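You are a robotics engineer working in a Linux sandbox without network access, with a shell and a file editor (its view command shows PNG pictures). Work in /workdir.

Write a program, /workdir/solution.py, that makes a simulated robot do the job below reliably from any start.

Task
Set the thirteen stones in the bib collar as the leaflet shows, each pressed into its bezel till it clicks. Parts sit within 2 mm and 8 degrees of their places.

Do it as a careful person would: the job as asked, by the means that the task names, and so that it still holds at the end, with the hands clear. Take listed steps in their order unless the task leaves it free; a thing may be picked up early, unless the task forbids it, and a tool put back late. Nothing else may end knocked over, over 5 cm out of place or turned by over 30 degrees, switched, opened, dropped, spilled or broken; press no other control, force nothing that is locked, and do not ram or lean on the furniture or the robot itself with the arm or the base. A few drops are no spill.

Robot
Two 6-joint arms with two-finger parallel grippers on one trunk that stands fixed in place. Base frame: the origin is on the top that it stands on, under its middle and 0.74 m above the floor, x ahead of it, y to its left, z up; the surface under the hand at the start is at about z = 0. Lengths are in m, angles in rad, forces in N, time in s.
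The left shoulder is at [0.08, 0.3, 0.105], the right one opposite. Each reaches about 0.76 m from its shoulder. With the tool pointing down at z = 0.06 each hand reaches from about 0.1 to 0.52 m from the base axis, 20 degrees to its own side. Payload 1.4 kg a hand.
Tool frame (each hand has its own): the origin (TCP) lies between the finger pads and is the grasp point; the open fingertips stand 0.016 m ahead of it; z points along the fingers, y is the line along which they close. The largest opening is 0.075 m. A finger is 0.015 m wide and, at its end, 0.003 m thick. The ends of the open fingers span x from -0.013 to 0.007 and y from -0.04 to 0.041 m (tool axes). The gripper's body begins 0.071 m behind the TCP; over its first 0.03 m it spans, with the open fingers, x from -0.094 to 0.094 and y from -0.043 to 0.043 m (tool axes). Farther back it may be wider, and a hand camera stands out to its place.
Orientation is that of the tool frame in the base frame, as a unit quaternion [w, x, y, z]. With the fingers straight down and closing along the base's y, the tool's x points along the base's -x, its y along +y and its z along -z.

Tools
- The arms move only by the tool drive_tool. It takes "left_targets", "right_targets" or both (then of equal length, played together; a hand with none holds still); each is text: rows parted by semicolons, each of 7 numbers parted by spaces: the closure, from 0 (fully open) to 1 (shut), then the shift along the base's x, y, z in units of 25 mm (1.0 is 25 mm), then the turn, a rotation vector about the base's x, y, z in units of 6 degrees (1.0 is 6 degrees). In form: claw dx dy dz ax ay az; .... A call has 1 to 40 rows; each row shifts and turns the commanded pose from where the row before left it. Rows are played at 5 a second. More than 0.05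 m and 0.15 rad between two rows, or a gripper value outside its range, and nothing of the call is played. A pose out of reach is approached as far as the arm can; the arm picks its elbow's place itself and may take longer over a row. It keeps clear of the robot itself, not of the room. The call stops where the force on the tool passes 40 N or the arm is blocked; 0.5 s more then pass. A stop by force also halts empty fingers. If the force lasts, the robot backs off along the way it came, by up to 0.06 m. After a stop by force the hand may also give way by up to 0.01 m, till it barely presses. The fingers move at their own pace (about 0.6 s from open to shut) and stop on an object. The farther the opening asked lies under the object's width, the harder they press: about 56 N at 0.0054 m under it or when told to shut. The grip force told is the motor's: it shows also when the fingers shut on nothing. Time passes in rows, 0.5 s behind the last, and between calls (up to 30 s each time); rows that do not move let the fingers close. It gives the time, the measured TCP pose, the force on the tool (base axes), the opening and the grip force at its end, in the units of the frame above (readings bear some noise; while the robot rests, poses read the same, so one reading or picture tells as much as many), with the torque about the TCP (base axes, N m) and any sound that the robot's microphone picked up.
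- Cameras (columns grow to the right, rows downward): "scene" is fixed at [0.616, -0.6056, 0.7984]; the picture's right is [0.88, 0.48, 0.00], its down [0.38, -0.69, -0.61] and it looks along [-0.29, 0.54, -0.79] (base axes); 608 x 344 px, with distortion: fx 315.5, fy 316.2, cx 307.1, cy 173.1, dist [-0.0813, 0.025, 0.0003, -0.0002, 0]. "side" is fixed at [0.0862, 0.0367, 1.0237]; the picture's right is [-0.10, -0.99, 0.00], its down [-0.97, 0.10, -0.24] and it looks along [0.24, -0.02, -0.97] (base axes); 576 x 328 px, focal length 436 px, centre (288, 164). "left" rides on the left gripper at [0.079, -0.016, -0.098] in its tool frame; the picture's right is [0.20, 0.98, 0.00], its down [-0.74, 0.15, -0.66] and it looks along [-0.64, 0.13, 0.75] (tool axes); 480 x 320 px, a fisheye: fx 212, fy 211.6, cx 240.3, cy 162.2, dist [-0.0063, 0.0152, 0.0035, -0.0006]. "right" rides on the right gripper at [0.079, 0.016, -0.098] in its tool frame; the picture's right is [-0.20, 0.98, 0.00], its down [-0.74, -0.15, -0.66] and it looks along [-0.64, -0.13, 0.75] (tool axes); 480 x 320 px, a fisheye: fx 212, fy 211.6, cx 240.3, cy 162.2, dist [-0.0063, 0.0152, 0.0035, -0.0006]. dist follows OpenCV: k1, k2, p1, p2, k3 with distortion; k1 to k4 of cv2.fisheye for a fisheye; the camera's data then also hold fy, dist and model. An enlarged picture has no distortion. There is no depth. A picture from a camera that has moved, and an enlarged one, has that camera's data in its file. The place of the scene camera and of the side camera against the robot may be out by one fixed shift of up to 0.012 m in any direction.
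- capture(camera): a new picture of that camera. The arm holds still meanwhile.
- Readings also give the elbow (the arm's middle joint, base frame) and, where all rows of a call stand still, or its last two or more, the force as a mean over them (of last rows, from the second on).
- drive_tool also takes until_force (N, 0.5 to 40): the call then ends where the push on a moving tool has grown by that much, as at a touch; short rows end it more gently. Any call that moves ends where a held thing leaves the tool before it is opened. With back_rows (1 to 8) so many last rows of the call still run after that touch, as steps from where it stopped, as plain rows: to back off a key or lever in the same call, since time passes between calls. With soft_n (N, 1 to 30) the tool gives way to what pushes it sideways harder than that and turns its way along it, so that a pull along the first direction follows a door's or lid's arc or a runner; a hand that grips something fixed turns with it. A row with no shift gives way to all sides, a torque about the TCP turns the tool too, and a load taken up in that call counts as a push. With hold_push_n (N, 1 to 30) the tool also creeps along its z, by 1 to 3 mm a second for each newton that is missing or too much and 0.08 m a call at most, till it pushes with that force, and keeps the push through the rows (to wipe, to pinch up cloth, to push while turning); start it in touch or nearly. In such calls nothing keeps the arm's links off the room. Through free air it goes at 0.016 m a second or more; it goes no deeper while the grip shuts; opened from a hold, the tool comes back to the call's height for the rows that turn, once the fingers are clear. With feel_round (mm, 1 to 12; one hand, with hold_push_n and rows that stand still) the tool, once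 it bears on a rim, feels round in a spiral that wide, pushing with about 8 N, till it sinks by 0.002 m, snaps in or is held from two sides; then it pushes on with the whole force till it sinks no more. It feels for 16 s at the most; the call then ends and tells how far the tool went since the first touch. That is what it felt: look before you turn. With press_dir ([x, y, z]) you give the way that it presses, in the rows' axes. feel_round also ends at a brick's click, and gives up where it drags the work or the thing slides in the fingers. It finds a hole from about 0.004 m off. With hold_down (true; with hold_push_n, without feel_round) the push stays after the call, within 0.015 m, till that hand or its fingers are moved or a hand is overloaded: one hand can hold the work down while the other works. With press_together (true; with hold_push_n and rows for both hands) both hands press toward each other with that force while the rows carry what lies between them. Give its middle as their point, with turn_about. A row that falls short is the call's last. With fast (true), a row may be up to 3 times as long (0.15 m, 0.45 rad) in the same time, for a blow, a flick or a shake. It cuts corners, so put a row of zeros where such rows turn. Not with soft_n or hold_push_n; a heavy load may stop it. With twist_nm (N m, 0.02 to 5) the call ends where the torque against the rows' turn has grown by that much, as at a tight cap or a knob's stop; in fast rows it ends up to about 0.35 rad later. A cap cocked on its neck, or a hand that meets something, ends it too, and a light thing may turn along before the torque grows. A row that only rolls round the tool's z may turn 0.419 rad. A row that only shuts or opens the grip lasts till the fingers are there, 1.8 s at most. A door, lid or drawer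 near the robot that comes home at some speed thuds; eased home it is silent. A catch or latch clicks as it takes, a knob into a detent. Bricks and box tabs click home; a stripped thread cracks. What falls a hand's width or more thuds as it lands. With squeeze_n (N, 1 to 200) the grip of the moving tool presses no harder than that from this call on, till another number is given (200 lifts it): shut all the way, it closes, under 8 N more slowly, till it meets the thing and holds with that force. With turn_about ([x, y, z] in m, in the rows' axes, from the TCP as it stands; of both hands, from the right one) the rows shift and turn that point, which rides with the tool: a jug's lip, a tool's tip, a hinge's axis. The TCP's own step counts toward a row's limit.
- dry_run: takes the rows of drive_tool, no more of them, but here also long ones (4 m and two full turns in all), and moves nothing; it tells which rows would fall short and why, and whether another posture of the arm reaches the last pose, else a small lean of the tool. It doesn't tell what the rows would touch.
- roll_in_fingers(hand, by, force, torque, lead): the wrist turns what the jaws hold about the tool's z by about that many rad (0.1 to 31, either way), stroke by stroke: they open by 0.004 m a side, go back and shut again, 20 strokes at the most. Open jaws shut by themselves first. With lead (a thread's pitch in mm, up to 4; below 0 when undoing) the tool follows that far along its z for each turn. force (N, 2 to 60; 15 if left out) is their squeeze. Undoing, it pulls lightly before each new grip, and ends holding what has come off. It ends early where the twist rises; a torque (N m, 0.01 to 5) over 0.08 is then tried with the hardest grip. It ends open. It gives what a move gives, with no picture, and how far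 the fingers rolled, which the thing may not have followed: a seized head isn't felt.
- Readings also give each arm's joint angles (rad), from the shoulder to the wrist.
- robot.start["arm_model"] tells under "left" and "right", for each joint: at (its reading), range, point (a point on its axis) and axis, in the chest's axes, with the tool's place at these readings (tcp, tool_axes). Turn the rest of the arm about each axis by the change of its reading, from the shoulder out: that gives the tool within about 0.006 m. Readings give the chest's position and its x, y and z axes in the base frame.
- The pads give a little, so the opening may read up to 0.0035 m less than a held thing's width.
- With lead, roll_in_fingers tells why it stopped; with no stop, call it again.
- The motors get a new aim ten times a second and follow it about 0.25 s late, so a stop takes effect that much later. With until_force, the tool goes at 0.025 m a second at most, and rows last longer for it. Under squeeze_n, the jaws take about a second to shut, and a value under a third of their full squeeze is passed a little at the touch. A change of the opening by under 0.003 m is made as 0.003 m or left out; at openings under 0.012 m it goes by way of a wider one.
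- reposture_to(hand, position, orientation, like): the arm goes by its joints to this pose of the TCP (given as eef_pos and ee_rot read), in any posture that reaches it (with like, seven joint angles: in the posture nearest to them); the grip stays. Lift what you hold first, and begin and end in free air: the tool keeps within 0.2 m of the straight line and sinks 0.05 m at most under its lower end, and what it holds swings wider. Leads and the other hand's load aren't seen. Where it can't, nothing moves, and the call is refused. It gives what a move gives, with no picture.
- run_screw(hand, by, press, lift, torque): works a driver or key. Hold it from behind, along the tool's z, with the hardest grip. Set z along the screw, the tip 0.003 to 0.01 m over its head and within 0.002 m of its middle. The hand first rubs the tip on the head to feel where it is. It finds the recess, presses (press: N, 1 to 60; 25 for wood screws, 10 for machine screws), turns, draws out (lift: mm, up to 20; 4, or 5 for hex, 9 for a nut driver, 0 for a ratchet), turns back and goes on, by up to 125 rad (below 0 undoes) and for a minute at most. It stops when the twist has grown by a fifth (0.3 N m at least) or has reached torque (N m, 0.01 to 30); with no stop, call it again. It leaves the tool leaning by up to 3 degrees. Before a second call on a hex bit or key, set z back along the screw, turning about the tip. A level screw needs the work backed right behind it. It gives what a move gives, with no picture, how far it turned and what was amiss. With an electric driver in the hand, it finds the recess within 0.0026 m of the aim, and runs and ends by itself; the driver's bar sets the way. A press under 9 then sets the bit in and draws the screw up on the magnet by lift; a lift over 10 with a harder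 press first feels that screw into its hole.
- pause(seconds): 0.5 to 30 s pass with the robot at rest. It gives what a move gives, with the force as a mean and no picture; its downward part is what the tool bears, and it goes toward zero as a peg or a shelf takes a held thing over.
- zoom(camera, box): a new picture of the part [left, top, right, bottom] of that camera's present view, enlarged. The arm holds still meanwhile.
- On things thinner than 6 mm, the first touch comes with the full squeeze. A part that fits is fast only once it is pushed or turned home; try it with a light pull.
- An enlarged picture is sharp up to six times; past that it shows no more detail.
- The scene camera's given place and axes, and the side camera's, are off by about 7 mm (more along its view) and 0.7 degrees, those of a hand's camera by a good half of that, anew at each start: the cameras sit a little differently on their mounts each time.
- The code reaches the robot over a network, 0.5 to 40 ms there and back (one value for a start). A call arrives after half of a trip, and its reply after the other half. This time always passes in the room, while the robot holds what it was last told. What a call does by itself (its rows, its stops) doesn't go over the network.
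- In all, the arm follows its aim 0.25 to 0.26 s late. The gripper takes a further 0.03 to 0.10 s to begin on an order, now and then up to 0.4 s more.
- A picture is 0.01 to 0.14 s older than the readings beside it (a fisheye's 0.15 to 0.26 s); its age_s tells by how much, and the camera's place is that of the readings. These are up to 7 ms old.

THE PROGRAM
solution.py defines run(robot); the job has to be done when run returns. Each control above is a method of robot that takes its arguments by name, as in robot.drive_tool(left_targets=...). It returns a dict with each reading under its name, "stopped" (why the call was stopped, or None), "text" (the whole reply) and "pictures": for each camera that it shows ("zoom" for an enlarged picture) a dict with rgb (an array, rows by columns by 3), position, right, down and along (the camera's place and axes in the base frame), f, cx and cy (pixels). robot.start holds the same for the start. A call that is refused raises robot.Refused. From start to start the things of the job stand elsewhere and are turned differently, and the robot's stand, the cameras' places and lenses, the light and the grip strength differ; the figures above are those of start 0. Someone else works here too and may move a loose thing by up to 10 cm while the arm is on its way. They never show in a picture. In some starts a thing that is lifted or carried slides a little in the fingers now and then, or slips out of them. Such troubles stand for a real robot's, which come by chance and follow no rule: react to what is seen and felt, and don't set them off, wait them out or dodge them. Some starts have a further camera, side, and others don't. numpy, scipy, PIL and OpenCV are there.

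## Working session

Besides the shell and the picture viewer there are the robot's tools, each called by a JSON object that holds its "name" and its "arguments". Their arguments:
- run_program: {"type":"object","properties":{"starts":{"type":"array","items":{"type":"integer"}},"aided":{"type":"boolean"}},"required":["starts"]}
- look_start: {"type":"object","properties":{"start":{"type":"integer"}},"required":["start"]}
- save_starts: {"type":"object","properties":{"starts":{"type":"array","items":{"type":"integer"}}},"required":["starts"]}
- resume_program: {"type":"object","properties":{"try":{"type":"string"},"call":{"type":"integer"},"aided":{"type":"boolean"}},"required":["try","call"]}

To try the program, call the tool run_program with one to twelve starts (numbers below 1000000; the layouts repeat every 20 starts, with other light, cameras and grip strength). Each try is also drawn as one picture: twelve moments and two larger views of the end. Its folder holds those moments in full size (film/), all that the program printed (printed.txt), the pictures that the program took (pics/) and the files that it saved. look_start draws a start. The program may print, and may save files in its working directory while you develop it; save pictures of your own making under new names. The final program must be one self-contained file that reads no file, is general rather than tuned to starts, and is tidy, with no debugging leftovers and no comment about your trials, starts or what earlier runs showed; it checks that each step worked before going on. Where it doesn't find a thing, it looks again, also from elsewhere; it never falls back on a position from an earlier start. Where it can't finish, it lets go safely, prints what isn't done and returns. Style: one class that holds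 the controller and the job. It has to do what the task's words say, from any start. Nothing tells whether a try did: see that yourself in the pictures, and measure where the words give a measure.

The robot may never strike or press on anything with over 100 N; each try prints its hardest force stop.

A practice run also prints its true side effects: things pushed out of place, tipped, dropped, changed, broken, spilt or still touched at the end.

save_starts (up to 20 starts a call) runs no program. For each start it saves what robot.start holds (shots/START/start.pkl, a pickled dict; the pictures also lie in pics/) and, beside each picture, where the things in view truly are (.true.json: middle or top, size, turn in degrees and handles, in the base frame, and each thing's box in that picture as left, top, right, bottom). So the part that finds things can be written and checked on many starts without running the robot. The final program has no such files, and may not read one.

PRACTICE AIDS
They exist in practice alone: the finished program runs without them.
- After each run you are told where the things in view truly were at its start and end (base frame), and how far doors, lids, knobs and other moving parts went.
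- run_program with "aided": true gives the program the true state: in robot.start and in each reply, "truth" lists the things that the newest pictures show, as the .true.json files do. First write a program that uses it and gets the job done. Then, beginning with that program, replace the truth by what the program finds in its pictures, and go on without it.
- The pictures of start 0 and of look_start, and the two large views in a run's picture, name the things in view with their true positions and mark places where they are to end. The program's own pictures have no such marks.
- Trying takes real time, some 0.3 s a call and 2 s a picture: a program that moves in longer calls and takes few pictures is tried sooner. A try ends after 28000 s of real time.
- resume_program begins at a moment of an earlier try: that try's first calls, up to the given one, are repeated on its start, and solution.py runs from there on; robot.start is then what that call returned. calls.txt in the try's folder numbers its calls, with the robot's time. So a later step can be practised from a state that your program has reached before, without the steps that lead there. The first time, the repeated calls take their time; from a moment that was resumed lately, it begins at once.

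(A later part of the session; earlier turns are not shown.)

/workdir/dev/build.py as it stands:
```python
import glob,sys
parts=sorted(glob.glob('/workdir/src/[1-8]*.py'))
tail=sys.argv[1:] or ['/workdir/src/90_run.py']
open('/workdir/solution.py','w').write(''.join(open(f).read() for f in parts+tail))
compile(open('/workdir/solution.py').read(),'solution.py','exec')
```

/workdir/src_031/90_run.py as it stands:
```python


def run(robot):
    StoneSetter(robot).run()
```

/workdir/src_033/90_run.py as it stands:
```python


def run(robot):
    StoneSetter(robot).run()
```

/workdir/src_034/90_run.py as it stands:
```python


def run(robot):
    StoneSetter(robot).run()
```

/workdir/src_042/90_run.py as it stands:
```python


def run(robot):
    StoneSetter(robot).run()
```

```bash
cd /workdir && python3 dev/build.py && sed -n 1,560p solution.py
```

```text
"""Set the thirteen stones in the bib collar, in the order of the leaflet.

Both arms are first calibrated by their hand cameras, on their own fingertips and on the collar's
bezels. Each stone is then measured by its outline, turned face up or handed on if need be, brought
over its bezel by sight and pressed until the microphone hears it snap.
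"""
import heapq
import itertools
import re
from types import SimpleNamespace as Record

import cv2
import numpy as np
from numpy.linalg import inv, norm
from scipy.optimize import least_squares
from scipy.spatial.transform import Rotation

MM = 0.001
DEG = np.pi / 180
UP = np.array([0.0, 0.0, 1.0])
LEVEL = np.array([1.0, 1.0, 0.0])


# ---------------------------------------------------------------- geometry

def turn(vectors):
    vectors = np.asarray(vectors, float)
    return Rotation.from_rotvec(vectors.reshape(-1, 3)).as_matrix().reshape(vectors.shape + (3,))


def turn_about(axis, angles):
    return turn(np.multiply.outer(angles, np.eye(3)["xyz".index(axis)]))


def turn_vector(rots):
    return Rotation.from_matrix(rots.reshape(-1, 3, 3)).as_rotvec().reshape(rots.shape[:-1])


def pose(rot=np.eye(3), pos=np.zeros(3)):
    rot, pos = np.asarray(rot, float), np.asarray(pos, float)
    result = np.zeros(np.broadcast_shapes(rot.shape[:-2], pos.shape[:-1]) + (4, 4))
    result[..., :3, :3], result[..., :3, 3], result[..., 3, 3] = rot, pos, 1
    return result


def rot_of(frames):
    return frames[..., :3, :3]


def pos_of(frames):
    return frames[..., :3, 3]


def yaw_of(frames):
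    return np.arctan2(frames[..., 1, 0], frames[..., 0, 0])


def tilt_of(frames):
    return np.arccos(np.clip(frames[..., 2, 2], -1, 1))


def placed(frames, points):
    return points @ rot_of(frames).swapaxes(-1, -2) + frames[..., None, :3, 3]


def nudged(frames, shift, twist=np.zeros(3)):
    """Frames shifted, and turned about their own origins, along the outer axes."""
    return pose(turn(twist) @ rot_of(frames), pos_of(frames) + shift)


def gap(a, b):
    """The shift and twist that nudge frames a onto frames b."""
    twist = turn_vector(rot_of(b) @ rot_of(a).swapaxes(-1, -2))
    return np.concatenate([pos_of(b) - pos_of(a), twist], -1)


def tool_rot(yaw, tilt):
    """Fingers down with the camera behind them; a positive tilt lowers the camera's side."""
    return turn_about("z", yaw) @ turn_about("y", np.pi - tilt)


def unit(v):
    return v / (norm(v, axis=-1, keepdims=True) + 1e-12)


def circle(angles):
    return np.stack([np.cos(angles), np.sin(angles)], -1)


def lifted(points, z):
    return np.c_[points, np.broadcast_to(z, len(points))]


def eased(count):
    return 0.5 - 0.5 * np.cos(np.arange(1, count + 1) * np.pi / count)


def combinations(*values):
    return [grid.ravel() for grid in np.meshgrid(*values, indexing="ij")]


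def along_outline(corners, count):
    """Evenly spread points on an anticlockwise polygon and its outward normals there.

    Columns after the first two are carried along."""
    edges = np.roll(corners, -1, 0) - corners
    lengths = norm(edges[:, :2], axis=1) + 1e-12
    ends = np.cumsum(lengths)
    at = (np.arange(count) + 0.5) * ends[-1] / count
    i = np.searchsorted(ends, at)
    ways = edges[i] / lengths[i, None]
    return corners[i] + edges[i] - ways * (ends[i] - at)[:, None], np.c_[ways[:, 1], -ways[:, 0]]


def grown(corners, by):
    """An anticlockwise polygon with every side moved outward."""
    ways = unit(np.roll(corners, -1, 0) - corners)
    after = np.c_[ways[:, 1], -ways[:, 0]]
    before = np.roll(after, 1, 0)
    return corners + by * (before + after) / (1 + (before * after).sum(1))[:, None]


# ---------------------------------------------------------------- the parts
# Collar frame: origin on the table under the middle of the neck ring, x from the bib to the ring.

MAT_Z = 12 * MM
BIB_Z = 15 * MM
BEZEL_Z = 19 * MM
BEZEL_WALL = 2.1 * MM
STONE_HEIGHT = 12 * MM
SEATED_Z = 21 * MM
UNCLICKED_Z = 22 * MM

OUTLINES = {
    "round": 8 * MM * circle(np.arange(32) * np.pi / 16),
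    "oval": MM * circle(np.arange(32) * np.pi / 16) * [11.5, 8.0],
    "square": MM * np.array([(8, -5.7), (8, 5.7), (5.7, 8), (-5.7, 8),
                             (-8, 5.7), (-8, -5.7), (-5.7, -8), (5.7, -8)]),
    "hexagon": 11.2 * MM * circle((30 + 60 * np.arange(6)) * DEG),
    "drop": MM * np.vstack([[(17.6, -1.2), (17.6, 1.2)], 10.5 * circle(np.linspace(57, 303, 23) * DEG)]),
}
SYMMETRY = {"round": 24, "oval": 2, "square": 4, "hexagon": 6, "drop": 1}
FACETED = ("square", "hexagon")
RADII = {shape: norm(outline, axis=1).max() for shape, outline in OUTLINES.items()}

# Log-colour of the stones and of mat and table: (red against blue, green against both).
COLOURS = {"red": (0.96, -0.45), "yellow": (1.15, 0.43), "green": (-0.33, 0.72), "teal": (-0.7, 0.45),
           "blue": (-0.82, -0.05), "purple": (-0.13, -0.66), "white": (0.04, 0.005)}
BACKGROUND = np.array([0.27, 0.035])


def stone_body(shape):
    """A stone's corners about its middle: foot, wall, and a flat-topped crown or a dome."""
    faceted = shape in FACETED
    outline = grown(OUTLINES[shape], -0.22 * MM * (shape in ("round", "drop")))
    inset, chamfer = (1.3, 0.9) if faceted else (0.55, 0.55)
    crown = [(1.0, 0.56)] if faceted else circle(DEG * np.array([22, 45, 68, 87]))[:, ::-1]**0.9
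    rings = [lifted(grown(outline, -inset * MM), -6 * MM), lifted(outline, (chamfer - 6) * MM)]
    return np.vstack(rings + [lifted(outline * scale, (2 + 4 * rise) * MM) for rise, scale in [(0, 1), *crown]])


BODIES = {shape: stone_body(shape) for shape in OUTLINES}


def rest_height(shape, frames):
    """How high a stone's middle stands above its lowest point."""
    return -(frames[..., 2, :3] @ BODIES[shape].T).min(-1)


def bezel(shape, colour, radius, angle):
    at = radius * MM * np.array([-np.cos(angle * DEG), np.sin(angle * DEG)])
    return Record(key=(radius, angle), shape=shape, colour=colour, at=at, rim=grown(OUTLINES[shape], BEZEL_WALL) + at)


LEAFLET_STEPS = [
    [bezel("round", "teal", 82, angle) for angle in (66, 22, -22, -66)],
    [bezel("round", "yellow", 82, 0), bezel("round", "red", 82, 44), bezel("round", "red", 82, -44)],
    [bezel("square", "blue", 113, 34), bezel("square", "blue", 113, -34)],
    [bezel("oval", "white", 116, 17), bezel("oval", "white", 116, -17)],
    [bezel("drop", "green", 149.4, 0), bezel("hexagon", "purple", 112, 0)],
]
BEZELS = [b for step in LEAFLET_STEPS for b in step]
SHAPES = {b.colour: b.shape for b in BEZELS}
BIB_SIDE = MM * np.array([(-14, 70), (-31, 89), (-57, 87.5), (-100, 83), (-163, 12), (-169, 0)])
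BIB = np.vstack([BIB_SIDE, BIB_SIDE[-2::-1] * [1, -1], 65.5 * MM * circle(np.linspace(258, 102, 15) * DEG)])

NECK_RADIUS = 68 * MM
BIB_MIDDLE = np.array([-0.1, 0.0, BEZEL_Z])

# Board frame: origin on the table under its middle, x toward the leaflet, which leans back before a sill.
BOARD = np.array([0.15, 0.34])
BOARD_UNDER_COLLAR = pose(pos=[-0.0605, 0, 0])
LEAFLET_FOOT = 0.16
LEAFLET_SLOPE = 1.7
LEAFLET_TOP = 0.275
LEAFLET_REACH = 0.28
BACK_WALL = 0.31
SIDE_WALL = -0.56


# ---------------------------------------------------------------- the arms

FULL_OPENING = 75 * MM
TIP_Z = 17.3 * MM
WRIST = MM * np.array([(x, y, -240) for x in (-50, 50) for y in (-50, 50)])
STIFFNESS = np.array([80.0, 80.0, 80.0, 10.0, 10.0, 10.0])
LEAST_ELBOW = 38 * DEG  # any straighter, and the joints' friction reads as a large force

# How far an arm stays behind its command: each joint's sag, each joint's friction, and a shift of the tool.
LAG = np.r_[np.zeros(6), DEG * np.array([0.15, 0.65, 0.3, 0.22, 0.22, 0.22]), np.zeros(3)]
LAG_SPREAD = np.r_[DEG * np.array([0.05, 0.25, 0.2, 0.15, 0.05, 0.05]), 0.5 * LAG[6:12], [1.5 * MM] * 3]
LAG_NOISE = np.array([0.8 * MM, 0.8 * MM, 1.3 * MM] + [0.2 * DEG] * 3)
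CALIBRATION_SPREAD = np.r_[DEG * np.array([0.5, 1.0, 1.0, 4.0, 2.5, 3.0]), [0.03] * 3,
                           DEG * np.array([0.5, 0.8, 3.0]), [0.3 * DEG] * 3, [3 * MM] * 3]


def read_pose(reply, side):
    w, x, y, z = reply[side + "_ee_rot"]
    return pose(Rotation.from_quat([x, y, z, w]).as_matrix(), reply[side + "_eef_pos"])


def new_arm(start, side):
    """An arm's chain of joints, its camera, and room for their calibration."""
    model = start["arm_model"][side]
    used = norm(model["axis"], axis=1) > 0.5
    chest = pose(np.transpose(start["chest axes"]), start["chest position"])
    tool = pose(Rotation.from_matrix(np.transpose(model["tool_axes"])).as_matrix(), model["tcp"])
    lens = as_view(start["pictures"][side])
    mount = inv(read_pose(start, side)) @ lens.pose
    points = placed(chest, np.array(model["point"])[used])
    return Record(side=side, inward=-np.sign(points[0, 1]), used=used, points=points,
                  axes=unit(np.array(model["axis"])[used] @ rot_of(chest).T), tool=chest @ tool,
                  start=np.array(model["at"])[used], limits=np.array(model["range"])[used],
                  lens=lens, told_mount=mount, mount=mount, errors=np.zeros(18), sightings=[],
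                  bias=np.zeros(3), pairs=[], command=read_pose(start, side), aim=None, in_step=False,
                  lag=LAG, lag_doubt=np.diag(LAG_SPREAD**2), stops=np.full(6, np.inf),
                  opening=FULL_OPENING, held=None, shunned=[], way_back=[], snags=0)


def learn_bias(arm, camera):
    """The told tool position is off by a fixed shift and the told camera is not: tell the two apart."""
    arm.pairs.append((rot_of(arm.reading), pos_of(camera) - pos_of(arm.reading) - arm.bias))
    matrix = np.vstack([np.c_[rot, -np.eye(3)] for rot, _ in arm.pairs] + [0.15 * np.eye(6)[3:]])
    solution = np.linalg.lstsq(matrix, np.hstack([shift for _, shift in arm.pairs] + [np.zeros(3)]), rcond=None)[0]
    arm.told_mount, arm.bias = pose(rot_of(arm.told_mount), solution[:3]), solution[3:]
    arm.reading = camera @ inv(arm.told_mount)


def chain(arm, joints):
    """Tool poses and Jacobians as the motors have them."""
    rots = turn(arm.axes * (joints - arm.start)[..., None])
    links = pose(rots, arm.points - (rots @ arm.points[..., None])[..., 0])
    frame, frames = np.eye(4), []
    for i in range(6):
        frame = frame @ links[..., i, :, :]
        frames.append(frame)
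    frames = np.stack(frames, -3)
    tool = frame @ arm.tool
    axes = (rot_of(frames) @ arm.axes[..., None])[..., 0]
    levers = pos_of(tool)[..., None, :] - placed(frames, arm.points[:, None])[..., 0, :]
    return tool, np.concatenate([np.cross(axes, levers), axes], -1).swapaxes(-1, -2)


def joint_lag(arm, ways):
    return arm.lag[:6] + arm.lag[6:12] * ways


def learn_lag(arm, ways):
    """Refine the arm's lag from where it came to rest in free air, its joints having last turned these ways.

    A rest far from the expected one shows that the robot holds another command than it is thought to."""
    if arm.joints[3] > 70 * DEG and arm.aim[3] - arm.joints[3] > 1.5 * DEG:
        arm.stops[3] = arm.joints[3] - 0.7 * DEG
        return
    jacobian = chain(arm, arm.joints)[1]
    terms = np.c_[jacobian, jacobian * ways, np.eye(6)[:, :3]]
    surprise = gap(arm.reading, arm.command) - terms @ arm.lag
    arm.in_step = norm(surprise[:3]) < 9 * MM and norm(surprise[3:]) < 1.5 * DEG
    noise = LAG_NOISE**2 * max(1, np.mean((surprise / LAG_NOISE)**2) / 2)
    gain = arm.lag_doubt @ terms.T @ inv(terms @ arm.lag_doubt @ terms.T + np.diag(noise))
    arm.lag = arm.lag + gain @ surprise
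    arm.lag_doubt = arm.lag_doubt - gain @ terms @ arm.lag_doubt + np.diag((0.03 * LAG_SPREAD)**2)


def base_error(arm, errors):
    rot = turn(errors[9:12])
    return pose(rot, arm.points[0] - rot @ arm.points[0] + errors[6:9])


def tool_pose(arm, joints, errors=None):
    """Where the tool truly is at these joint readings."""
    errors = arm.errors if errors is None else errors
    return base_error(arm, errors) @ chain(arm, joints + errors[:6])[0] @ pose(pos=errors[15:])


def camera_mount(arm, errors=None):
    """The camera's true pose on the tool; a turn of the mount leaves the fingertips where they are seen."""
    twist = turn((arm.errors if errors is None else errors)[12:15])
    return pose(twist, TIP_Z * (UP - twist @ UP)) @ arm.mount


def solve_chain(arm, goals, joints, low, high, rounds=14):
    """Joint angles for the goals; at a joint's end the place is kept and the tool leans."""
    weights = np.array([1, 1, 1, 0.03, 0.03, 0.03])
    for _ in range(rounds):
        tool, jacobian = chain(arm, joints)
        miss, jacobian = (gap(tool, goals) * weights)[..., None], jacobian * weights[:, None]
        for _ in range(2):
            back = jacobian.swapaxes(-1, -2)
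            step = np.linalg.solve(back @ jacobian + 1e-6 * np.eye(6), back @ miss)[..., 0]
            stuck = ((joints <= low) & (step < 0)) | ((joints >= high) & (step > 0))
            jacobian = jacobian * ~stuck[..., None, :]
        joints = np.clip(joints + step * 0.5 / np.maximum(0.5, np.abs(step).max(-1, keepdims=True)), low, high)
    return joints


def joints_read(arm, told, near):
    return solve_chain(arm, told, near, -np.inf, np.inf, 4)


def joints_for(arm, goals, near=None):
    """Joint readings that truly bring the tool to the goals, and whether they reach them."""
    offsets = arm.errors[:6]
    low = arm.limits[:, 0] + np.maximum(offsets, 0) + 2.5 * DEG
    low[2] = LEAST_ELBOW
    high = np.minimum(arm.limits[:, 1] + np.minimum(offsets, 0) - 2.5 * DEG, arm.stops + offsets)
    if near is None:
        outward = pos_of(goals) - arm.points[0]
        bearing = np.arctan2(outward[..., 1], outward[..., 0])
        roll = (np.arctan2(-goals[..., 0, 1], goals[..., 1, 1]) - bearing + np.pi) % (2 * np.pi) - np.pi
        near = (arm.start + np.multiply.outer(bearing * arm.axes[0, 2] - arm.start[0], np.eye(6)[0])
                + np.multiply.outer(roll * np.sign(arm.axes[5, 2]) - arm.start[5], np.eye(6)[5]))
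    ends = inv(base_error(arm, arm.errors)) @ goals @ pose(pos=-arm.errors[15:])
    joints = solve_chain(arm, ends, np.clip(near, low, high), low, high)
    miss = gap(tool_pose(arm, joints - offsets), goals)
    return joints - offsets, (norm(miss[..., :3], axis=-1) < 0.5 * MM) & (norm(miss[..., 3:], axis=-1) < 0.7 * DEG)


def column(arm):
    """Where the arm's first axis stands."""
    return arm.points[0, :2] + arm.errors[6:8]


def upright_posture(arm, bearing, radius, height):
    """Joint readings with the fingers straight down, at a bearing toward the other arm's side."""
    place = np.r_[column(arm) + radius * circle(bearing * arm.inward), height]
    return joints_for(arm, pose(tool_rot(bearing * arm.inward, 0.0), place))[0]


def calibrate(arm):
    """Fit the joints' zeros, the base's place and the hand's seat to sightings of the collar.

    Gives each sighting's misfit in millimetres."""
    joints, cameras = map(np.array, zip(*arm.sightings))
    tools = cameras @ inv(arm.mount)

    def misses(errors):
        seen = tool_pose(arm, joints, errors) @ camera_mount(arm, errors) @ inv(arm.mount)
        return gap(seen, tools) / ([0.7 * MM, 0.7 * MM, 0.5 * MM] + [0.17 * DEG] * 3)

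    def misfit(errors):
        miss = misses(errors).ravel()
        return np.r_[miss / (1 + (miss / 3)**2)**0.25, errors / CALIBRATION_SPREAD]
    arm.errors = least_squares(misfit, arm.errors, x_scale=CALIBRATION_SPREAD).x
    return 0.7 * norm(misses(arm.errors)[:, :3], axis=1)


def finger(z_top):
    """Corners of a finger's end up to a height, with y measured outward from its pad."""
    thickness = np.interp(z_top, [-7, 16], [6.2, 2.6])
    back = np.interp(z_top, [-7, 16], [-26, -5])
    return MM * np.array([(x, y, z) for z, t, xs in ((16, 2.6, (6, -5)), (z_top, thickness, (6.3, back)))
                          for x in xs for y in (0, t)])


def both_fingers(points, opening):
    return [(points + [0, opening / 2, 0]) * [1, side, 1] for side in (1, -1)]


def hand_underside(width, play):
    """Points under the hand, its fingers taking up the room from a width to some play on either side."""
    levels = [TIP_Z / MM, 15, 12, 9, 6, 2, -2, -8, -15, -23, -30, -37, -39.5, -42, -44]
    z, across, out = combinations(levels, [0, 0.5, 1], [0, 0.5, 1])
    back = np.interp(z, [-44, -37, -23, 16], [-100, -70, -42, -8.5])
    thickness = np.interp(z, [-44, -7, 16], [22, 6.2, 2.6]) + play / MM
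    fingers = MM * np.c_[7.5 + (back - 7.5) * across, thickness * out, np.where(z < -20, z + 5, z)]
    rail = np.transpose(combinations([-105, -45, 15], np.linspace(-55, 55, 7), [-59]))
    camera = [(x, y, z) for x, z in ((87, -90), (98, -107)) for y in np.linspace(-35, 35, 8)]
    return np.vstack(both_fingers(fingers, width) + [MM * rail, MM * np.array(camera), WRIST])


def hand_corners(opening):
    """A few points that outline the underside of the hand."""
    finger_line = MM * np.array([(6, 3, 17.3), (-5, 3, 17.3), (-42, 12, -23), (-70, 20, -37), (-100, 22, -44)])
    body = [(x, y, z) for x, z, half in ((15, -62, 55), (-45, -62, 55), (-105, -62, 55), (-110, -130, 30),
                                         (85, -92, 30), (96, -109, 30)) for y in (-half, half)]
    return np.vstack(both_fingers(finger_line, opening) + [TIP_Z * UP, MM * np.array(body)])


def crowding(arm, joints):
    """How near an arm comes to its own column, the mast or the resting other arm, as a cost; infinite if too near."""
    tools, foot = chain(arm, joints)[0], arm.points[0, :2]
    hand = placed(tools, hand_corners(FULL_OPENING))[..., :2]
    links = foot + np.linspace(0.4, 1, 7)[:, None] * (placed(tools, WRIST).mean(-2)[..., None, :2] - foot)
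    nearest = np.minimum(norm(hand - foot, axis=-1), norm(hand, axis=-1)).min(-1)
    nearest = np.minimum(nearest, norm(links, axis=-1).min(-1) - 0.05)
    beside = norm(hand - np.clip(hand, foot * [1, -1], foot * [1, -1] + [0.3, 0]), axis=-1).min(-1)
    costs = np.interp(nearest, [0.015, 0.09], [1, 0], left=np.inf) + np.interp(beside, [0.04, 0.12], [1, 0])
    return np.where((joints[..., 1] < -55 * DEG) | (np.abs(joints[..., 0]) > 100 * DEG), np.inf, costs)


def strain(arm, places):
    """How awkward places are for an arm with its fingers straight down."""
    distances = norm(places[..., :2] - column(arm), axis=-1)
    return np.interp(distances, [0.1, 0.2, 0.3, 0.42, 0.46, 0.5, 1.0], [2, 0.2, 0, 0.1, 0.6, 2, 7])


# ---------------------------------------------------------------- pictures

def as_view(picture):
    axes = np.array([picture["right"], picture["down"], picture["along"]]).T
    return Record(rgb=np.asarray(picture["rgb"], np.float32), model=picture.get("model"),
                  pose=pose(Rotation.from_matrix(axes).as_matrix(), picture["position"]),
                  focal=np.array([picture["f"], picture.get("fy", picture["f"])], float),
                  centre=np.array([picture["cx"], picture["cy"]], float),
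                  dist=np.array(picture.get("dist", np.zeros(4)), float))


def posed(view, camera):
    return Record(**{**vars(view), "pose": camera})


def project(view, points):
    local = (points - pos_of(view.pose)) @ rot_of(view.pose)
    k = view.dist
    if view.model == "fisheye":
        off = np.hypot(local[..., :1], local[..., 1:2]) + 1e-12
        t = np.arctan2(off, local[..., 2:])
        flat = local[..., :2] / off * t * (1 + k[0] * t**2 + k[1] * t**4 + k[2] * t**6 + k[3] * t**8)
    else:
        flat = local[..., :2] / np.maximum(local[..., 2:], 1e-4)
        if view.model:
            r2 = np.minimum((flat**2).sum(-1, keepdims=True), 4.0)
            flat = flat * (1 + k[0] * r2 + k[1] * r2**2)
    return flat * view.focal + view.centre


def sample(image, pixels):
    """Image values at pixel places; NaN outside the picture."""
    at = np.clip(pixels, -1e4, 1e4).astype(np.float32)
    return cv2.remap(image, at[..., 0], at[..., 1], cv2.INTER_LINEAR, borderValue=(np.nan,) * 4)


def blurred(image, sigma):
    return cv2.GaussianBlur(image, (0, 0), sigma)


def blueness(rgb):
    return np.log((rgb[..., 2] + 8) / (rgb[..., 0] + 8))


def chroma(rgb):
    red, green, blue = np.moveaxis(np.log(rgb + 8), -1, 0)
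    return np.stack([(red - blue) / 2**0.5, (2 * green - red - blue) / 6**0.5], -1)


def hull_mask(shape, outlines):
    """One over the convex hull of each set of pixels, zero elsewhere."""
    mask = np.zeros(shape[:2], np.uint8)
    for pixels in outlines:
        hull = cv2.convexHull(np.round(16 * np.clip(pixels, -1e4, 1e4)).astype(np.int32))
        cv2.fillConvexPoly(mask, hull, 255, cv2.LINE_AA, 4)
    return mask.astype(np.float32) / 255


def without(view, solids):
    """The view with NaN where these convex solids hide it."""
    hidden = hull_mask(view.rgb.shape, [project(view, points) for points in solids]) > 0
    return Record(**{**vars(view), "rgb": np.where(hidden[..., None], np.float32(np.nan), view.rgb)})


def peak_offsets(scores, places, heights):
    """Where in each row the score is best, refined on the heights, and the height there."""
    k = np.clip(scores.argmax(1), 1, len(places) - 2)
    rows = np.arange(len(scores))
    a, b, c = heights[rows, k - 1], heights[rows, k], heights[rows, k + 1]
    shift = np.clip(0.5 * (a - c) / np.minimum(a - 2 * b + c, -1e-6), -1, 1)
    return places[k] + shift * (places[1] - places[0]), b


def best_match(scores):
    """Row and column, between whole cells, of the highest score."""
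    i, j = np.unravel_index(scores.argmax(), scores.shape)
    lines = scores[None, :, j], scores[None, i]
    return np.array([peak_offsets(line, np.arange(line.size), line)[0][0] for line in lines])


def plane_grid(x_range, y_range, cell, z):
    xs, ys = np.arange(*x_range, cell), np.arange(*y_range, cell)
    return np.stack([*np.meshgrid(xs, ys, indexing="ij"), np.full((len(xs), len(ys)), z)], -1)


def painted(grid, polygons):
    """A mask over a plane grid, from (polygon, value) pairs."""
    cell = grid[1, 0, 0] - grid[0, 0, 0]
    mask = np.zeros(grid.shape[:2], np.uint8)
    for polygon, value in polygons:
        corners = np.round((polygon - grid[0, 0, :2])[:, ::-1] / cell * 16).astype(np.int32)
        cv2.fillPoly(mask, [corners], 255 * value, cv2.LINE_AA, 4)
    return mask.astype(np.float32) / 255


def plane_blueness(view, grid):
    plane = sample(blueness(blurred(view.rgb, 0.7)), project(view, grid))
    seen = np.isfinite(plane)
    if seen.sum() < 100:
        return np.zeros_like(plane)
    return np.clip(np.where(seen, plane - np.median(plane[seen]), 0), -0.5, 0.9).astype(np.float32)


def finger_cover(opening):
    """Convex solids, in the tool frame, that cover the fingers and the gripper's body with some margin."""
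    stem = np.array([(x, y, z) for z, t, xs in ((-7, 6.2, (7, -26)), (-44, 24, (9, -100)), (-70, 30, (9, -100)))
                     for x in xs for y in (0, t)])
    margin = 0.7 * MM * np.transpose(combinations([-1, 1], [-1, 1], [-1, 1]))
    parts = [(part[:, None] + margin).reshape(-1, 3) for part in (finger(-7), MM * stem)]
    body = MM * np.transpose(combinations([-105, 15], [-60, 60], [-62, -75]))
    return [solid for part in parts for solid in both_fingers(part, opening)] + [body]


def fit_fingertips(views, opening):
    """The camera's pose on the tool, from the open fingertips before several backgrounds; None if they don't show."""
    view, rgbs = views[0], np.array([blurred(v.rgb, 0.7) for v in views])
    darkness = np.percentile(blueness(rgbs) - np.log(rgbs[..., 0] + 30), 30, axis=0).astype(np.float32)
    tips = np.vstack(both_fingers(MM * np.array([[6, 1.3, 16]]), opening))
    for reach in (45, 8, 4):
        drawn = hull_mask(darkness.shape, [project(view, f) for f in both_fingers(finger(-7), opening)])
        found = project(view, tips)
        for tip in found:
            u, v = np.round(tip).astype(int)
            wide = 2 * reach + 41
            scores = cv2.matchTemplate(cv2.getRectSubPix(darkness, (wide, wide), (int(u), int(v + 10))),
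                                       blurred(cv2.getRectSubPix(drawn, (41, 41), (int(u), int(v + 10))), 1.0),
                                       cv2.TM_CCOEFF_NORMED)
            if scores.max() < 0.75:
                return None
            tip += best_match(scores)[::-1] - reach
        fit = least_squares(lambda x: (project(posed(view, nudged(view.pose, x)), tips) - found).ravel(),
                            np.zeros(3), x_scale=MM)
        view = posed(view, nudged(view.pose, fit.x))
    return view.pose if np.abs(fit.fun).max() < 4 else None


# ---------------------------------------------------------------- seeing the collar

def collar_pattern(grid, yaw=0.0):
    rot = turn_about("z", yaw)[:2, :2]
    return painted(grid, [(BIB @ rot.T, 1)] + [(b.rim @ rot.T, 0) for b in BEZELS])
```

```bash
cd /workdir && sed -n 560,960p solution.py
```

```text
def search_collar(view):
    """How well, and at what pose, the collar matches best anywhere before the robot."""
    cell = 3 * MM
    grid = plane_grid((-0.05, 0.85), (-0.6, 0.6), cell, BEZEL_Z)
    plane = plane_blueness(view, grid)
    patch = plane_grid((-0.12, 0.12), (-0.12, 0.12), cell, 0)
    blank = cv2.blur(plane**2, patch.shape[:2], anchor=(0, 0)) < 0.005
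    best = (-1.0, None)
    for yaw in np.arange(-180, 180, 5) * DEG:
        rot = turn_about("z", yaw)
        middle = rot @ BIB_MIDDLE
        scores = cv2.matchTemplate(plane, blurred(collar_pattern(patch + middle, yaw), 0.7), cv2.TM_CCOEFF_NORMED)
        scores[blank[:len(scores), :scores.shape[1]]] = 0
        i, j = np.unravel_index(scores.argmax(), scores.shape)
        if scores[i, j] > best[0]:
            best = (scores[i, j], pose(rot, (grid[i, j] - patch[0, 0] - middle) * LEVEL))
    return best


def shifted_view(view, x):
    return posed(view, nudged(view.pose, x[:3], x[3:]))


def rough_collar_fit(view, slack):
    """Correct a camera pose (collar frame) that is out by up to some centimetres."""
    cell, pad, half, near = 1 * MM, 45, 18, 9
    grid = plane_grid((-0.235, 0.055), (-0.155, 0.155), cell, BEZEL_Z)
    plane = plane_blueness(view, grid)
    pattern = blurred(collar_pattern(grid), 1.0)
    scores = cv2.matchTemplate(plane, pattern[pad:-pad, pad:-pad], cv2.TM_CCOEFF_NORMED)
    shift = np.round(best_match(scores)).astype(int) - pad
    start = np.r_[-shift * cell, 0, 0, 0, 0]
    places, pixels = [], []
    for b in BEZELS:
        i, j = np.round((b.at - grid[0, 0, :2]) / cell).astype(int)
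        u, v = i + shift[0] - near, j + shift[1] - near
        window = plane[max(u - half, 0):u + half + 2 * near + 1, max(v - half, 0):v + half + 2 * near + 1]
        if window.shape != (2 * (half + near) + 1,) * 2:
            continue
        scores = cv2.matchTemplate(window, pattern[i - half:i + half + 1, j - half:j + half + 1], cv2.TM_CCOEFF_NORMED)
        if scores.max() > 0.55:
            places.append(grid[i, j])
            pixels.append(project(view, grid[u, v] + np.r_[best_match(scores) * cell, 0]))
    if len(places) < 3:
        return shifted_view(view, start)
    places, pixels = np.array(places), np.array(pixels)
    scale = view.focal[0] * MM / norm(places - pos_of(view.pose), axis=1)[:, None]

    def misfit(x):
        miss = (project(shifted_view(view, x), places) - pixels) / scale
        return np.r_[(miss / (1 + miss**2)**0.25).ravel(), x / slack]
    return shifted_view(view, least_squares(misfit, start, x_scale=0.02).x)


def image_normals(view, points, normals):
    """Pixel places of points on a level outline, and the unit directions across it, outward."""
    pixels = project(view, points)
    ways = unit(project(view, points + 0.1 * MM * np.cross(UP, normals)) - pixels)
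    across = np.c_[-ways[:, 1], ways[:, 0]]
    return pixels, across * np.sign(((project(view, points + 0.1 * MM * normals) - pixels) * across).sum(1))[:, None]


def fine_collar_fit(view, expected, slack, filled):
    """Fit a camera pose (collar frame) to the bezels' rims; gives it and the share of rim points found."""
    points, normals = map(np.vstack, zip(*(along_outline(b.rim, 36) for b in BEZELS)))
    facing = (unit(pos_of(view.pose)[:2] - points) * normals).sum(1)
    usable = ~np.repeat([b.key in filled for b in BEZELS], 36) | (facing > 0.1)
    points, normals = lifted(points[usable], BEZEL_Z), lifted(normals[usable], 0)
    rgb = blurred(view.rgb, 0.7)
    cloth = sample(rgb, project(view, points + 3 * MM * normals)[None])[0]
    cloth = cloth[np.isfinite(cloth).all(1)]
    if len(cloth) < 30:
        return view.pose, 0.0
    ratio = np.percentile(cloth[:, :2].mean(1) / (cloth[:, 2] + 1), 35)
    gold = rgb[..., :2].mean(2) - ratio * rgb[..., 2]
    x, view = gap(expected, view.pose), posed(view, expected)
    for reach in (3.0, 1.5, 0.8, 0.5):
        now = shifted_view(view, x)
        pixels, across = image_normals(now, points, normals)
        per_mm = norm(project(now, points + MM * now.pose[:3, 0]) - pixels, axis=1)
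        step = np.maximum(0.1 * per_mm, 0.5)
        span = int(np.clip(reach * np.median(per_mm / step), 3, 30))
        places = np.arange(-span - 3, span + 10)
        profile = sample(gold, pixels[:, None] + (across * step[:, None])[:, None] * places[:, None])
        inside = np.isfinite(profile).all(1)
        profile = np.nan_to_num(profile)
        drop = np.maximum(profile[:, 1:-11] - profile[:, 5:-7], 0)
        beyond = np.maximum(profile[:, 8:-4], profile[:, 12:]).clip(0)
        score = drop / (drop + 30) - 0.8 * beyond / (beyond + 30)
        around = np.abs(np.arange(2 * span + 1) - score.argmax(1)[:, None]) <= 2
        offsets, _ = peak_offsets(np.where(around, drop, -1), places[3:-9], drop)
        good = inside & (score.max(1) > 0.15)
        if good.sum() < 25:
            return now.pose, 0.0
        targets = pixels + across * (offsets * step)[:, None]

        def misfit(y):
            miss = ((project(shifted_view(view, y), points[good]) - targets[good]) * across[good]).sum(1)
            miss = miss / (3 * reach * step[good])
            return np.r_[np.sign(miss) * np.sqrt(np.log1p(miss**2)), y / slack]
        result = least_squares(misfit, x, x_scale=0.02, max_nfev=12)
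        x = result.x
    return shifted_view(view, x).pose, (np.abs(result.fun[:-6]) < 1.0).sum() / max(inside.sum(), 60)


# ---------------------------------------------------------------- seeing a stone

CLOSE_CELL = 0.15 * MM
CLOSE_SIZE = 384
VIEW_SLACK = 1 * MM
HEIGHT_SLACK = 3 * MM
SURE = 1.25
EDGE_WAYS = circle(np.arange(24) * 15 * DEG)


def close_up(view, target, colour):
    """A view straight at the target at a fixed scale, with a map of the stone's edges for each direction."""
    ahead = target - pos_of(view.pose)
    right = unit(np.cross(view.pose[:3, 1], ahead))
    rot = np.c_[right, np.cross(unit(ahead), right), unit(ahead)]
    across = (np.arange(CLOSE_SIZE) - CLOSE_SIZE / 2) * CLOSE_CELL
    rgb = sample(view.rgb, project(view, target + across[:, None] * rot[:, 0] + across[:, None, None] * rot[:, 1]))
    return Record(rgb=rgb, pose=pose(rot, pos_of(view.pose)), focal=np.full(2, norm(ahead) / CLOSE_CELL),
                  centre=np.full(2, CLOSE_SIZE / 2), model=None, dist=None, edges=edge_maps(rgb, colour))


def edge_maps(rgb, colour):
    """From 0 to 1: a sharp edge, or one with the stone's colour behind it. NaN where nothing is seen."""
    unseen = np.isnan(rgb[..., 0])
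    hidden = cv2.dilate(unseen.astype(np.uint8), np.ones((5, 5), np.uint8)) > 0
    filler = blurred(np.nan_to_num(rgb), 3) / (blurred(np.float32(~unseen), 3)[..., None] + 1e-4)
    rgb = np.where(unseen[..., None], filler, rgb)
    light = np.log(rgb.mean(2) + 15)
    tint = chroma(rgb) @ np.float32(unit(COLOURS[colour] - BACKGROUND))
    sharp_worth, tint_worth, tint_floor = (1.0, 0.6, 0.005) if colour == "white" else (0.6, 1.0, 0.025)
    cells = np.stack(np.meshgrid(*[np.arange(-10, 11)] * 2), -1)
    maps = []
    for way in EDGE_WAYS:
        out, along = cells @ way, cells @ [-way[1], way[0]]
        kernels = [out * np.exp(-0.5 * (out / width)**2 - 0.5 * (along / 3.5)**2) for width in (0.9, 1.3, 2.4)]
        fine, middle, broad = (kernel / (kernel * out).sum() for kernel in kernels)
        across = np.uint8((np.abs(out) < 4.5) & (np.abs(along) < 0.7))

        def ridge(slope, floor):
            return slope**2 / (slope**2 + floor**2) * (slope / (cv2.dilate(slope, across) + 1e-9))**4
        sharp = np.abs(cv2.filter2D(light, -1, fine - broad))
        grain = np.median(np.r_[sharp[::4, ::4][~hidden[::4, ::4]], 0.0])
        maps.append(np.maximum(sharp_worth * ridge(sharp, 3 * grain + 0.001),
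                               tint_worth * ridge(cv2.filter2D(tint, -1, -middle).clip(0), tint_floor)))
    return np.where(hidden, np.nan, maps).astype(np.float32)


def stone_edges(view, shape, stone, count):
    """Pixels along a stone's outline and its foot's rim, if that shows; their normals and their places in space."""
    corners = placed(stone, BODIES[shape])
    marks = np.c_[project(view, corners), corners]
    parts = [(marks, count)]
    if unit(pos_of(view.pose) - pos_of(stone)) @ stone[:3, 2] < -0.3:
        parts.append((marks[:len(OUTLINES[shape])], count // 2))
    hulls = [(part[cv2.convexHull(np.float32(part[:, :2]), returnPoints=False)[:, 0]], n) for part, n in parts]
    marks, normals = map(np.vstack, zip(*(along_outline(hull, n) for hull, n in hulls)))
    facing = np.round(np.arctan2(normals[:, 1], normals[:, 0]) / (15 * DEG)).astype(int) % len(EDGE_WAYS)
    return marks[:, :2], normals, facing, marks[:, 2:]


def edge_profiles(close, pixels, normals, facing, places):
    at = np.clip(pixels[:, None] + normals[:, None] * places[:, None], 0, CLOSE_SIZE - 1)
    at[..., 1] += CLOSE_SIZE * facing[:, None]
    return sample(close.edges.reshape(-1, CLOSE_SIZE), at)


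def foot_roughness(close, shape, stone):
    """How unevenly lit the place of a stone's flat foot is; infinite where that can't be seen."""
    inside = hull_mask(close.rgb.shape, [project(close, placed(stone, lifted(0.78 * OUTLINES[shape], -6 * MM)))]) > 0.5
    light = np.log(blurred(close.rgb.mean(2), 2) + 15)
    rows, columns = np.nonzero(inside & np.isfinite(light))
    if unit(pos_of(close.pose) - pos_of(stone)) @ stone[:3, 2] > -0.3 or len(rows) < 500:
        return np.inf
    slope, values = np.c_[rows, columns, np.ones(len(rows))], light[rows, columns]
    return np.std(values - slope @ np.linalg.lstsq(slope, values, rcond=None)[0])


def edge_scores(close, shape, stone):
    """The strength of the edges along a stone's outline, and along its foot's rim where that lies inside it."""
    pixels, normals, facing, _ = stone_edges(close, shape, stone, 72)
    scores = edge_profiles(close, pixels, normals, facing, np.arange(-1.5, 2, 0.5)).max(1)
    return scores[:72], scores[72:][norm(pixels[72:, None] - pixels[:72], axis=-1).min(1) > 8]


def edge_support(closes, shape, stones):
    """How well the edges in sight bear out a stone's poses, one for each view."""
    scores = np.hstack([edge_scores(close, shape, stone)[0] for close, stone in zip(closes, stones)])
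    return np.nansum(scores) / max(np.isfinite(scores).sum(), 20)


def foot_support(closes, shape, stones, flat):
    """How far an evenly lit patch with a rim speaks for the foot being where the poses have it, or against it."""
    roughness = min(foot_roughness(close, shape, stone) for close, stone in zip(closes, stones))
    rim = np.hstack([edge_scores(close, shape, stone)[1] for close, stone in zip(closes, stones)])
    support = 0.0
    if np.isfinite(roughness):
        support += 0.09 * np.clip(1.5 * np.log2((0.017 if flat else 0.026) / roughness), -1, 1)
    if shape not in FACETED and np.isfinite(rim).sum() >= 5:
        support += np.clip(0.6 * (np.nanmean(rim) - 0.42), -0.08, 0.08)
    return support


def refine_stone(closes, shape, places, expected, slack):
    """Fit a stone's pose to its edges, from a place for each view, within a slack (6 x 6) of the expected pose.

    All views but the last may be out a little. Gives the pose as each view has it, and its support."""
    count = len(closes)
    stone, shifts = pose(rot_of(expected), places[-1]), places - places[-1]
    for reach in (6, 6, 4, 3, 2.5):
        size = 3 + 3 * count
        prior = np.eye(size) / VIEW_SLACK
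        prior[:6, :6] = inv(slack)
        rows, wanted = [prior], [-prior @ np.r_[gap(expected, stone), shifts[:-1].ravel()]]
        for i, close in enumerate(closes):
            now = nudged(stone, shifts[i])
            pixels, normals, facing, points = stone_edges(close, shape, now, 72)
            steps = np.arange(-reach - 1, reach + 1.1, 0.5)
            profiles = np.nan_to_num(edge_profiles(close, pixels, normals, facing, steps))
            offsets, heights = peak_offsets(profiles * np.exp(-0.5 * (steps / reach)**2), steps, profiles)
            weights = heights / np.hypot(1, 2 * offsets / reach) / (0.2 * reach)
            rays = points - pos_of(close.pose)
            depths = rays @ close.pose[:3, 2]
            across = normals @ rot_of(close.pose)[:, :2].T
            across -= np.outer((across * rays).sum(1) / depths, close.pose[:3, 2])
            across *= (weights * close.focal[0] / depths)[:, None] / 3
            block = np.zeros((len(points), size + 3))
            block[:, :3], block[:, 3:6] = across, np.cross(points - pos_of(now), across)
            block[:, 6 + 3 * i:9 + 3 * i] = across
            rows.append(block[:, :size])
            wanted.append(weights * offsets / 3)
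        step = np.linalg.lstsq(np.vstack(rows), np.hstack(wanted), rcond=None)[0]
        stone = nudged(stone, step[:3], step[3:6])
        shifts[:-1] += step[6:].reshape(-1, 3)
    stones = nudged(stone, shifts)
    return stones, edge_support(closes, shape, stones)


def resting_turns(shape):
    """Orientations to try: face up and face down in fine steps, on a side or leaning in coarse ones."""
    full = 360 / SYMMETRY[shape]
    flat = combinations([0], [0, 180], np.arange(0, full, 15 if shape == "round" else 6))
    other = combinations(np.arange(0, 360, 18), [25, 48, 70, 90, 112, 135, 157], np.arange(0, full, 15))
    heading, tilt, spin = DEG * np.hstack([flat, other])
    return turn_about("z", heading) @ turn_about("y", tilt) @ turn_about("z", spin)


def search_outlines(close, shape, stones, reach=30, penalty=0.0):
    """For each pose, its outline's best match nearby in the view, and the ray to where that is."""
    edges = np.nan_to_num(close.edges, nan=0.25)
    maps = [blurred(cv2.dilate(one_way, np.ones((5, 5), np.uint8)), 2)[1::3, 1::3] for one_way in edges]
    maps = np.pad(np.uint8(255 * np.array(maps)), [(0, 0), (reach, reach), (reach, reach)])
    windows = np.lib.stride_tricks.sliding_window_view(maps, (2 * reach + 1,) * 2, (1, 2))
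    scores, shifts = [], []
    for stone in stones:
        pixels, _, facing, _ = stone_edges(close, shape, stone, 40)
        cells = np.clip(pixels[:40] / 3, 0, CLOSE_SIZE // 3 - 1).astype(int)
        match = windows[facing[:40], cells[:, 1], cells[:, 0]].sum(0, dtype=np.uint16) / (255 * 40) - penalty
        scores.append(match.max())
        shifts.append(np.unravel_index(match.argmax(), match.shape)[::-1])
    moved = pos_of(stones) + 3 * CLOSE_CELL * (np.array(shifts) - reach) @ rot_of(close.pose)[:, :2].T
    return np.array(scores), unit(moved - pos_of(close.pose))


def fit_stone(closes, shape, place, floor, may_lean):
    """How well a stone that rests on a floor near a place explains the views, and its pose."""
    rots = resting_turns(shape)
    heights = floor + rest_height(shape, rots)
    stones = pose(rots, np.c_[np.tile(place[:2], (len(rots), 1)), heights])
    matches = [search_outlines(close, shape, stones) for close in closes]
    across = [np.eye(3) - rays[:, :, None] * rays[:, None] for _, rays in matches]
    pull = (VIEW_SLACK / HEIGHT_SLACK)**2 * np.outer(UP, UP)
    aims = sum(a @ pos_of(close.pose) for a, close in zip(across, closes)) + pos_of(stones) @ pull
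    middles = np.linalg.solve(sum(across) + pull, aims[..., None])[..., 0]
    misses = np.array([(a @ (middles - pos_of(close.pose))[..., None])[..., 0] for a, close in zip(across, closes)])
    scores = np.mean([s for s, _ in matches], 0) - 0.05 * (norm(misses, axis=-1).sum(0) / (4 * MM))**2
    flat = np.abs(rots[:, 2, 2]) > 0.999
    picks = [np.where(rots[:, 2, 2] * way > 0.999, scores, -9).argmax() for way in (1, -1)]
    for _ in range(5):
        picks.append(np.where(flat, -9, scores).argmax())
        scores[rots[:, :, 2] @ rots[picks[-1], :, 2] > 0.93] = -9
    fits = []
    for i in picks:
        lean = 0.002 if flat[i] else 0.15
        slack = np.diag([0.01, 0.01, HEIGHT_SLACK, lean, lean, 0.15])
        stones, worth = refine_stone(closes, shape, middles[i] - misses[:, i], pose(rots[i], middles[i]), slack)
        worth += foot_support(closes, shape, stones, flat[i])
        if not flat[i]:
            worth -= 0.03 if may_lean or tilt_of(stones[-1]) > 80 * DEG else 0.1
        worth -= 0.01 * ((stones[-1, 2, 3] - rest_height(shape, stones[-1]) - floor) / HEIGHT_SLACK)**2
        fits.append((worth, stones[-1]))
    return max(fits, key=lambda fit: fit[0])


def track_stone(close, shape, stone, slack, reach):
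    """Find a stone again near a pose, within a slack (6 x 6) and a reach in the picture; gives pose and support."""
    cells = int(reach / (3 * CLOSE_CELL))
    shifts = 3 * CLOSE_CELL * np.stack(np.meshgrid(*[np.arange(-cells, cells + 1)] * 2), -1)
    across = rot_of(close.pose)[:, :2].T @ slack[:3, :3]
    penalty = 0.02 * (shifts @ inv(across @ across.T) * shifts).sum(-1)
    ray = search_outlines(close, shape, stone[None], cells, penalty)[1][0]
    lens, weights = pos_of(close.pose), inv(slack[:3, :3])
    depth = (weights @ ray) @ (weights @ (pos_of(stone) - lens)) / norm(weights @ ray)**2
    stones, support = refine_stone([close], shape, (lens + depth * ray)[None], stone, slack)
    return stones[0], support


def spot_stones(view, middle, radius):
    """Colour, place and score of patches of a stone's colour; they score over one if they stand out all round."""
    cell, ring = 1.5 * MM, 13
    span = np.array([-1, 1]) * (radius + ring * cell)
    grid = plane_grid(middle[0] + span, middle[1] + span, cell, MAT_Z)
    tint = blurred(chroma(sample(blurred(view.rgb, 1.5), project(view, grid))), 1.7)
    known = np.array(list(COLOURS.values()))
    lengths = norm(known - BACKGROUND, axis=1)
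    likeness = np.nan_to_num(1 - norm(tint[..., None, :] - known, axis=-1) / np.maximum(lengths, 0.4), nan=-1)
    steps = np.round(ring * circle(np.arange(12) * np.pi / 6)).astype(int)
    lifts = np.array([tint - np.roll(tint, step, (0, 1)) for step in steps])
    disc = cv2.getStructuringElement(cv2.MORPH_ELLIPSE, (5, 5))
    for kind, colour in enumerate(COLOURS):
        like = np.float32(likeness[..., kind])
        lift = np.sort(lifts @ unit(known[kind] - BACKGROUND), axis=0)
        contrast = np.where(np.isfinite(lift[7]), lift[1] / lengths[kind], 0).clip(0, 1)
        own = (likeness.argmax(-1) == kind) & (like > (0.35 if colour == "white" else 0.55))
        if colour == "white":  # where gold meets blue, a thin line looks white too
            own &= cv2.erode(np.where(like > -1, like, 1), disc) > 0.65 * like
        scores = blurred(np.float32(own * (like + contrast)), 1.0)
        peaks = (scores > 0.55) & (scores == cv2.dilate(scores, np.ones((17, 17), np.uint8)))
        for i, j in np.argwhere(peaks[ring:-ring, ring:-ring]) + ring:
            yield colour, grid[i, j], scores[i, j]


# ---------------------------------------------------------------- holding a stone

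HOVER = 24 * MM
RUN_UP = 12 * MM
PLAY = 5 * MM
EMPTY_WIDTH = 6 * MM
SEATING_GRIP = 4.3 * MM
SEATING_TILTS = DEG * np.array([-6, 0, 6, 12])
TILTS = DEG * np.array([-28, -24, -18, -10, 0, 10, 20, 30, 38, 44, 50])

# Directions in which the fingers may close on a stone, in degrees, and how poor a hold each gives.
CLOSINGS = {
    "round": [(angle, 0) for angle in range(0, 180, 15)],
    "oval": [(90, 0), (0, 0.5)],
    "square": [(0, 0), (90, 0), (45, 0.6), (135, 0.6)],
    "hexagon": [(angle, 0.6 * (angle % 60 > 0)) for angle in range(0, 180, 30)],
    "drop": [(90, 0), (75, 0.1), (105, 0.1), (62, 0.3), (118, 0.3), (0, 0.8)],
}


def pinches(shape, stone):
    """The level pinches of a stone: tool yaw, flaw, width, and the middle and top of what the pads touch."""
    if abs(stone[2, 2]) > 0.97:
        angles, flaws = np.transpose(CLOSINGS[shape])
        ways = lifted(circle(angles * DEG), 0) @ rot_of(stone).T
    else:
        skews = DEG * np.array([0, -15, 15, -35, 35, -60, 60, 90])
        ways, flaws = turn_about("z", skews) @ np.cross(UP, stone[:3, 2]), 0.5 + 2 * np.abs(skews)
    corners = placed(stone, BODIES[shape])
    for way, flaw in zip(unit(np.vstack([ways, -ways]) * LEVEL), np.tile(flaws, 2)):
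        along = corners @ way
        sides = corners[along > along.max() - 0.3 * MM], corners[along < along.min() + 0.3 * MM]
        middle = np.mean([side.mean(0) for side in sides], axis=0)
        top = np.r_[middle[:2], np.mean([side[:, 2].max() for side in sides])]
        yield Record(yaw=np.arctan2(-way[0], way[1]), flaw=flaw, width=np.ptp(along), middle=middle, top=top)


def bite(tools, pinch):
    """How far inside the pads' edges the stone is gripped."""
    x, _, z = np.moveaxis(placed(inv(tools), np.linspace(pinch.middle, pinch.top, 5)), -1, 0)
    sideways = np.minimum(6 * MM - x, x + 5 * MM + 0.9 * (TIP_Z - z))
    return np.minimum(TIP_Z - z, 1.3 * sideways).max(-1)


def work_left(tilts):
    """What remains to be done about a stone that is let go at these tilts."""
    return np.interp(tilts / DEG, [0, 30, 45, 58, 76, 90, 103, 112, 180], [0, 0.6, 2.5, 7, 4.6, 4, 4.5, 9, 10])


def release_tilts(hold):
    """The tool's tilts at which to set a held stone down, best first, and what each leaves to do."""
    left = work_left(tilt_of(tool_rot(0.0, TILTS) @ rot_of(hold))) + 0.3 * np.abs(TILTS)
    order = left.argsort()[:3]
    return TILTS[order], left[order]


# ---------------------------------------------------------------- the controller and the job

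class Setback(Exception):
    """A step did not work out; the job goes on from a fresh look."""


class StoneSetter:
    def __init__(self, robot):
```

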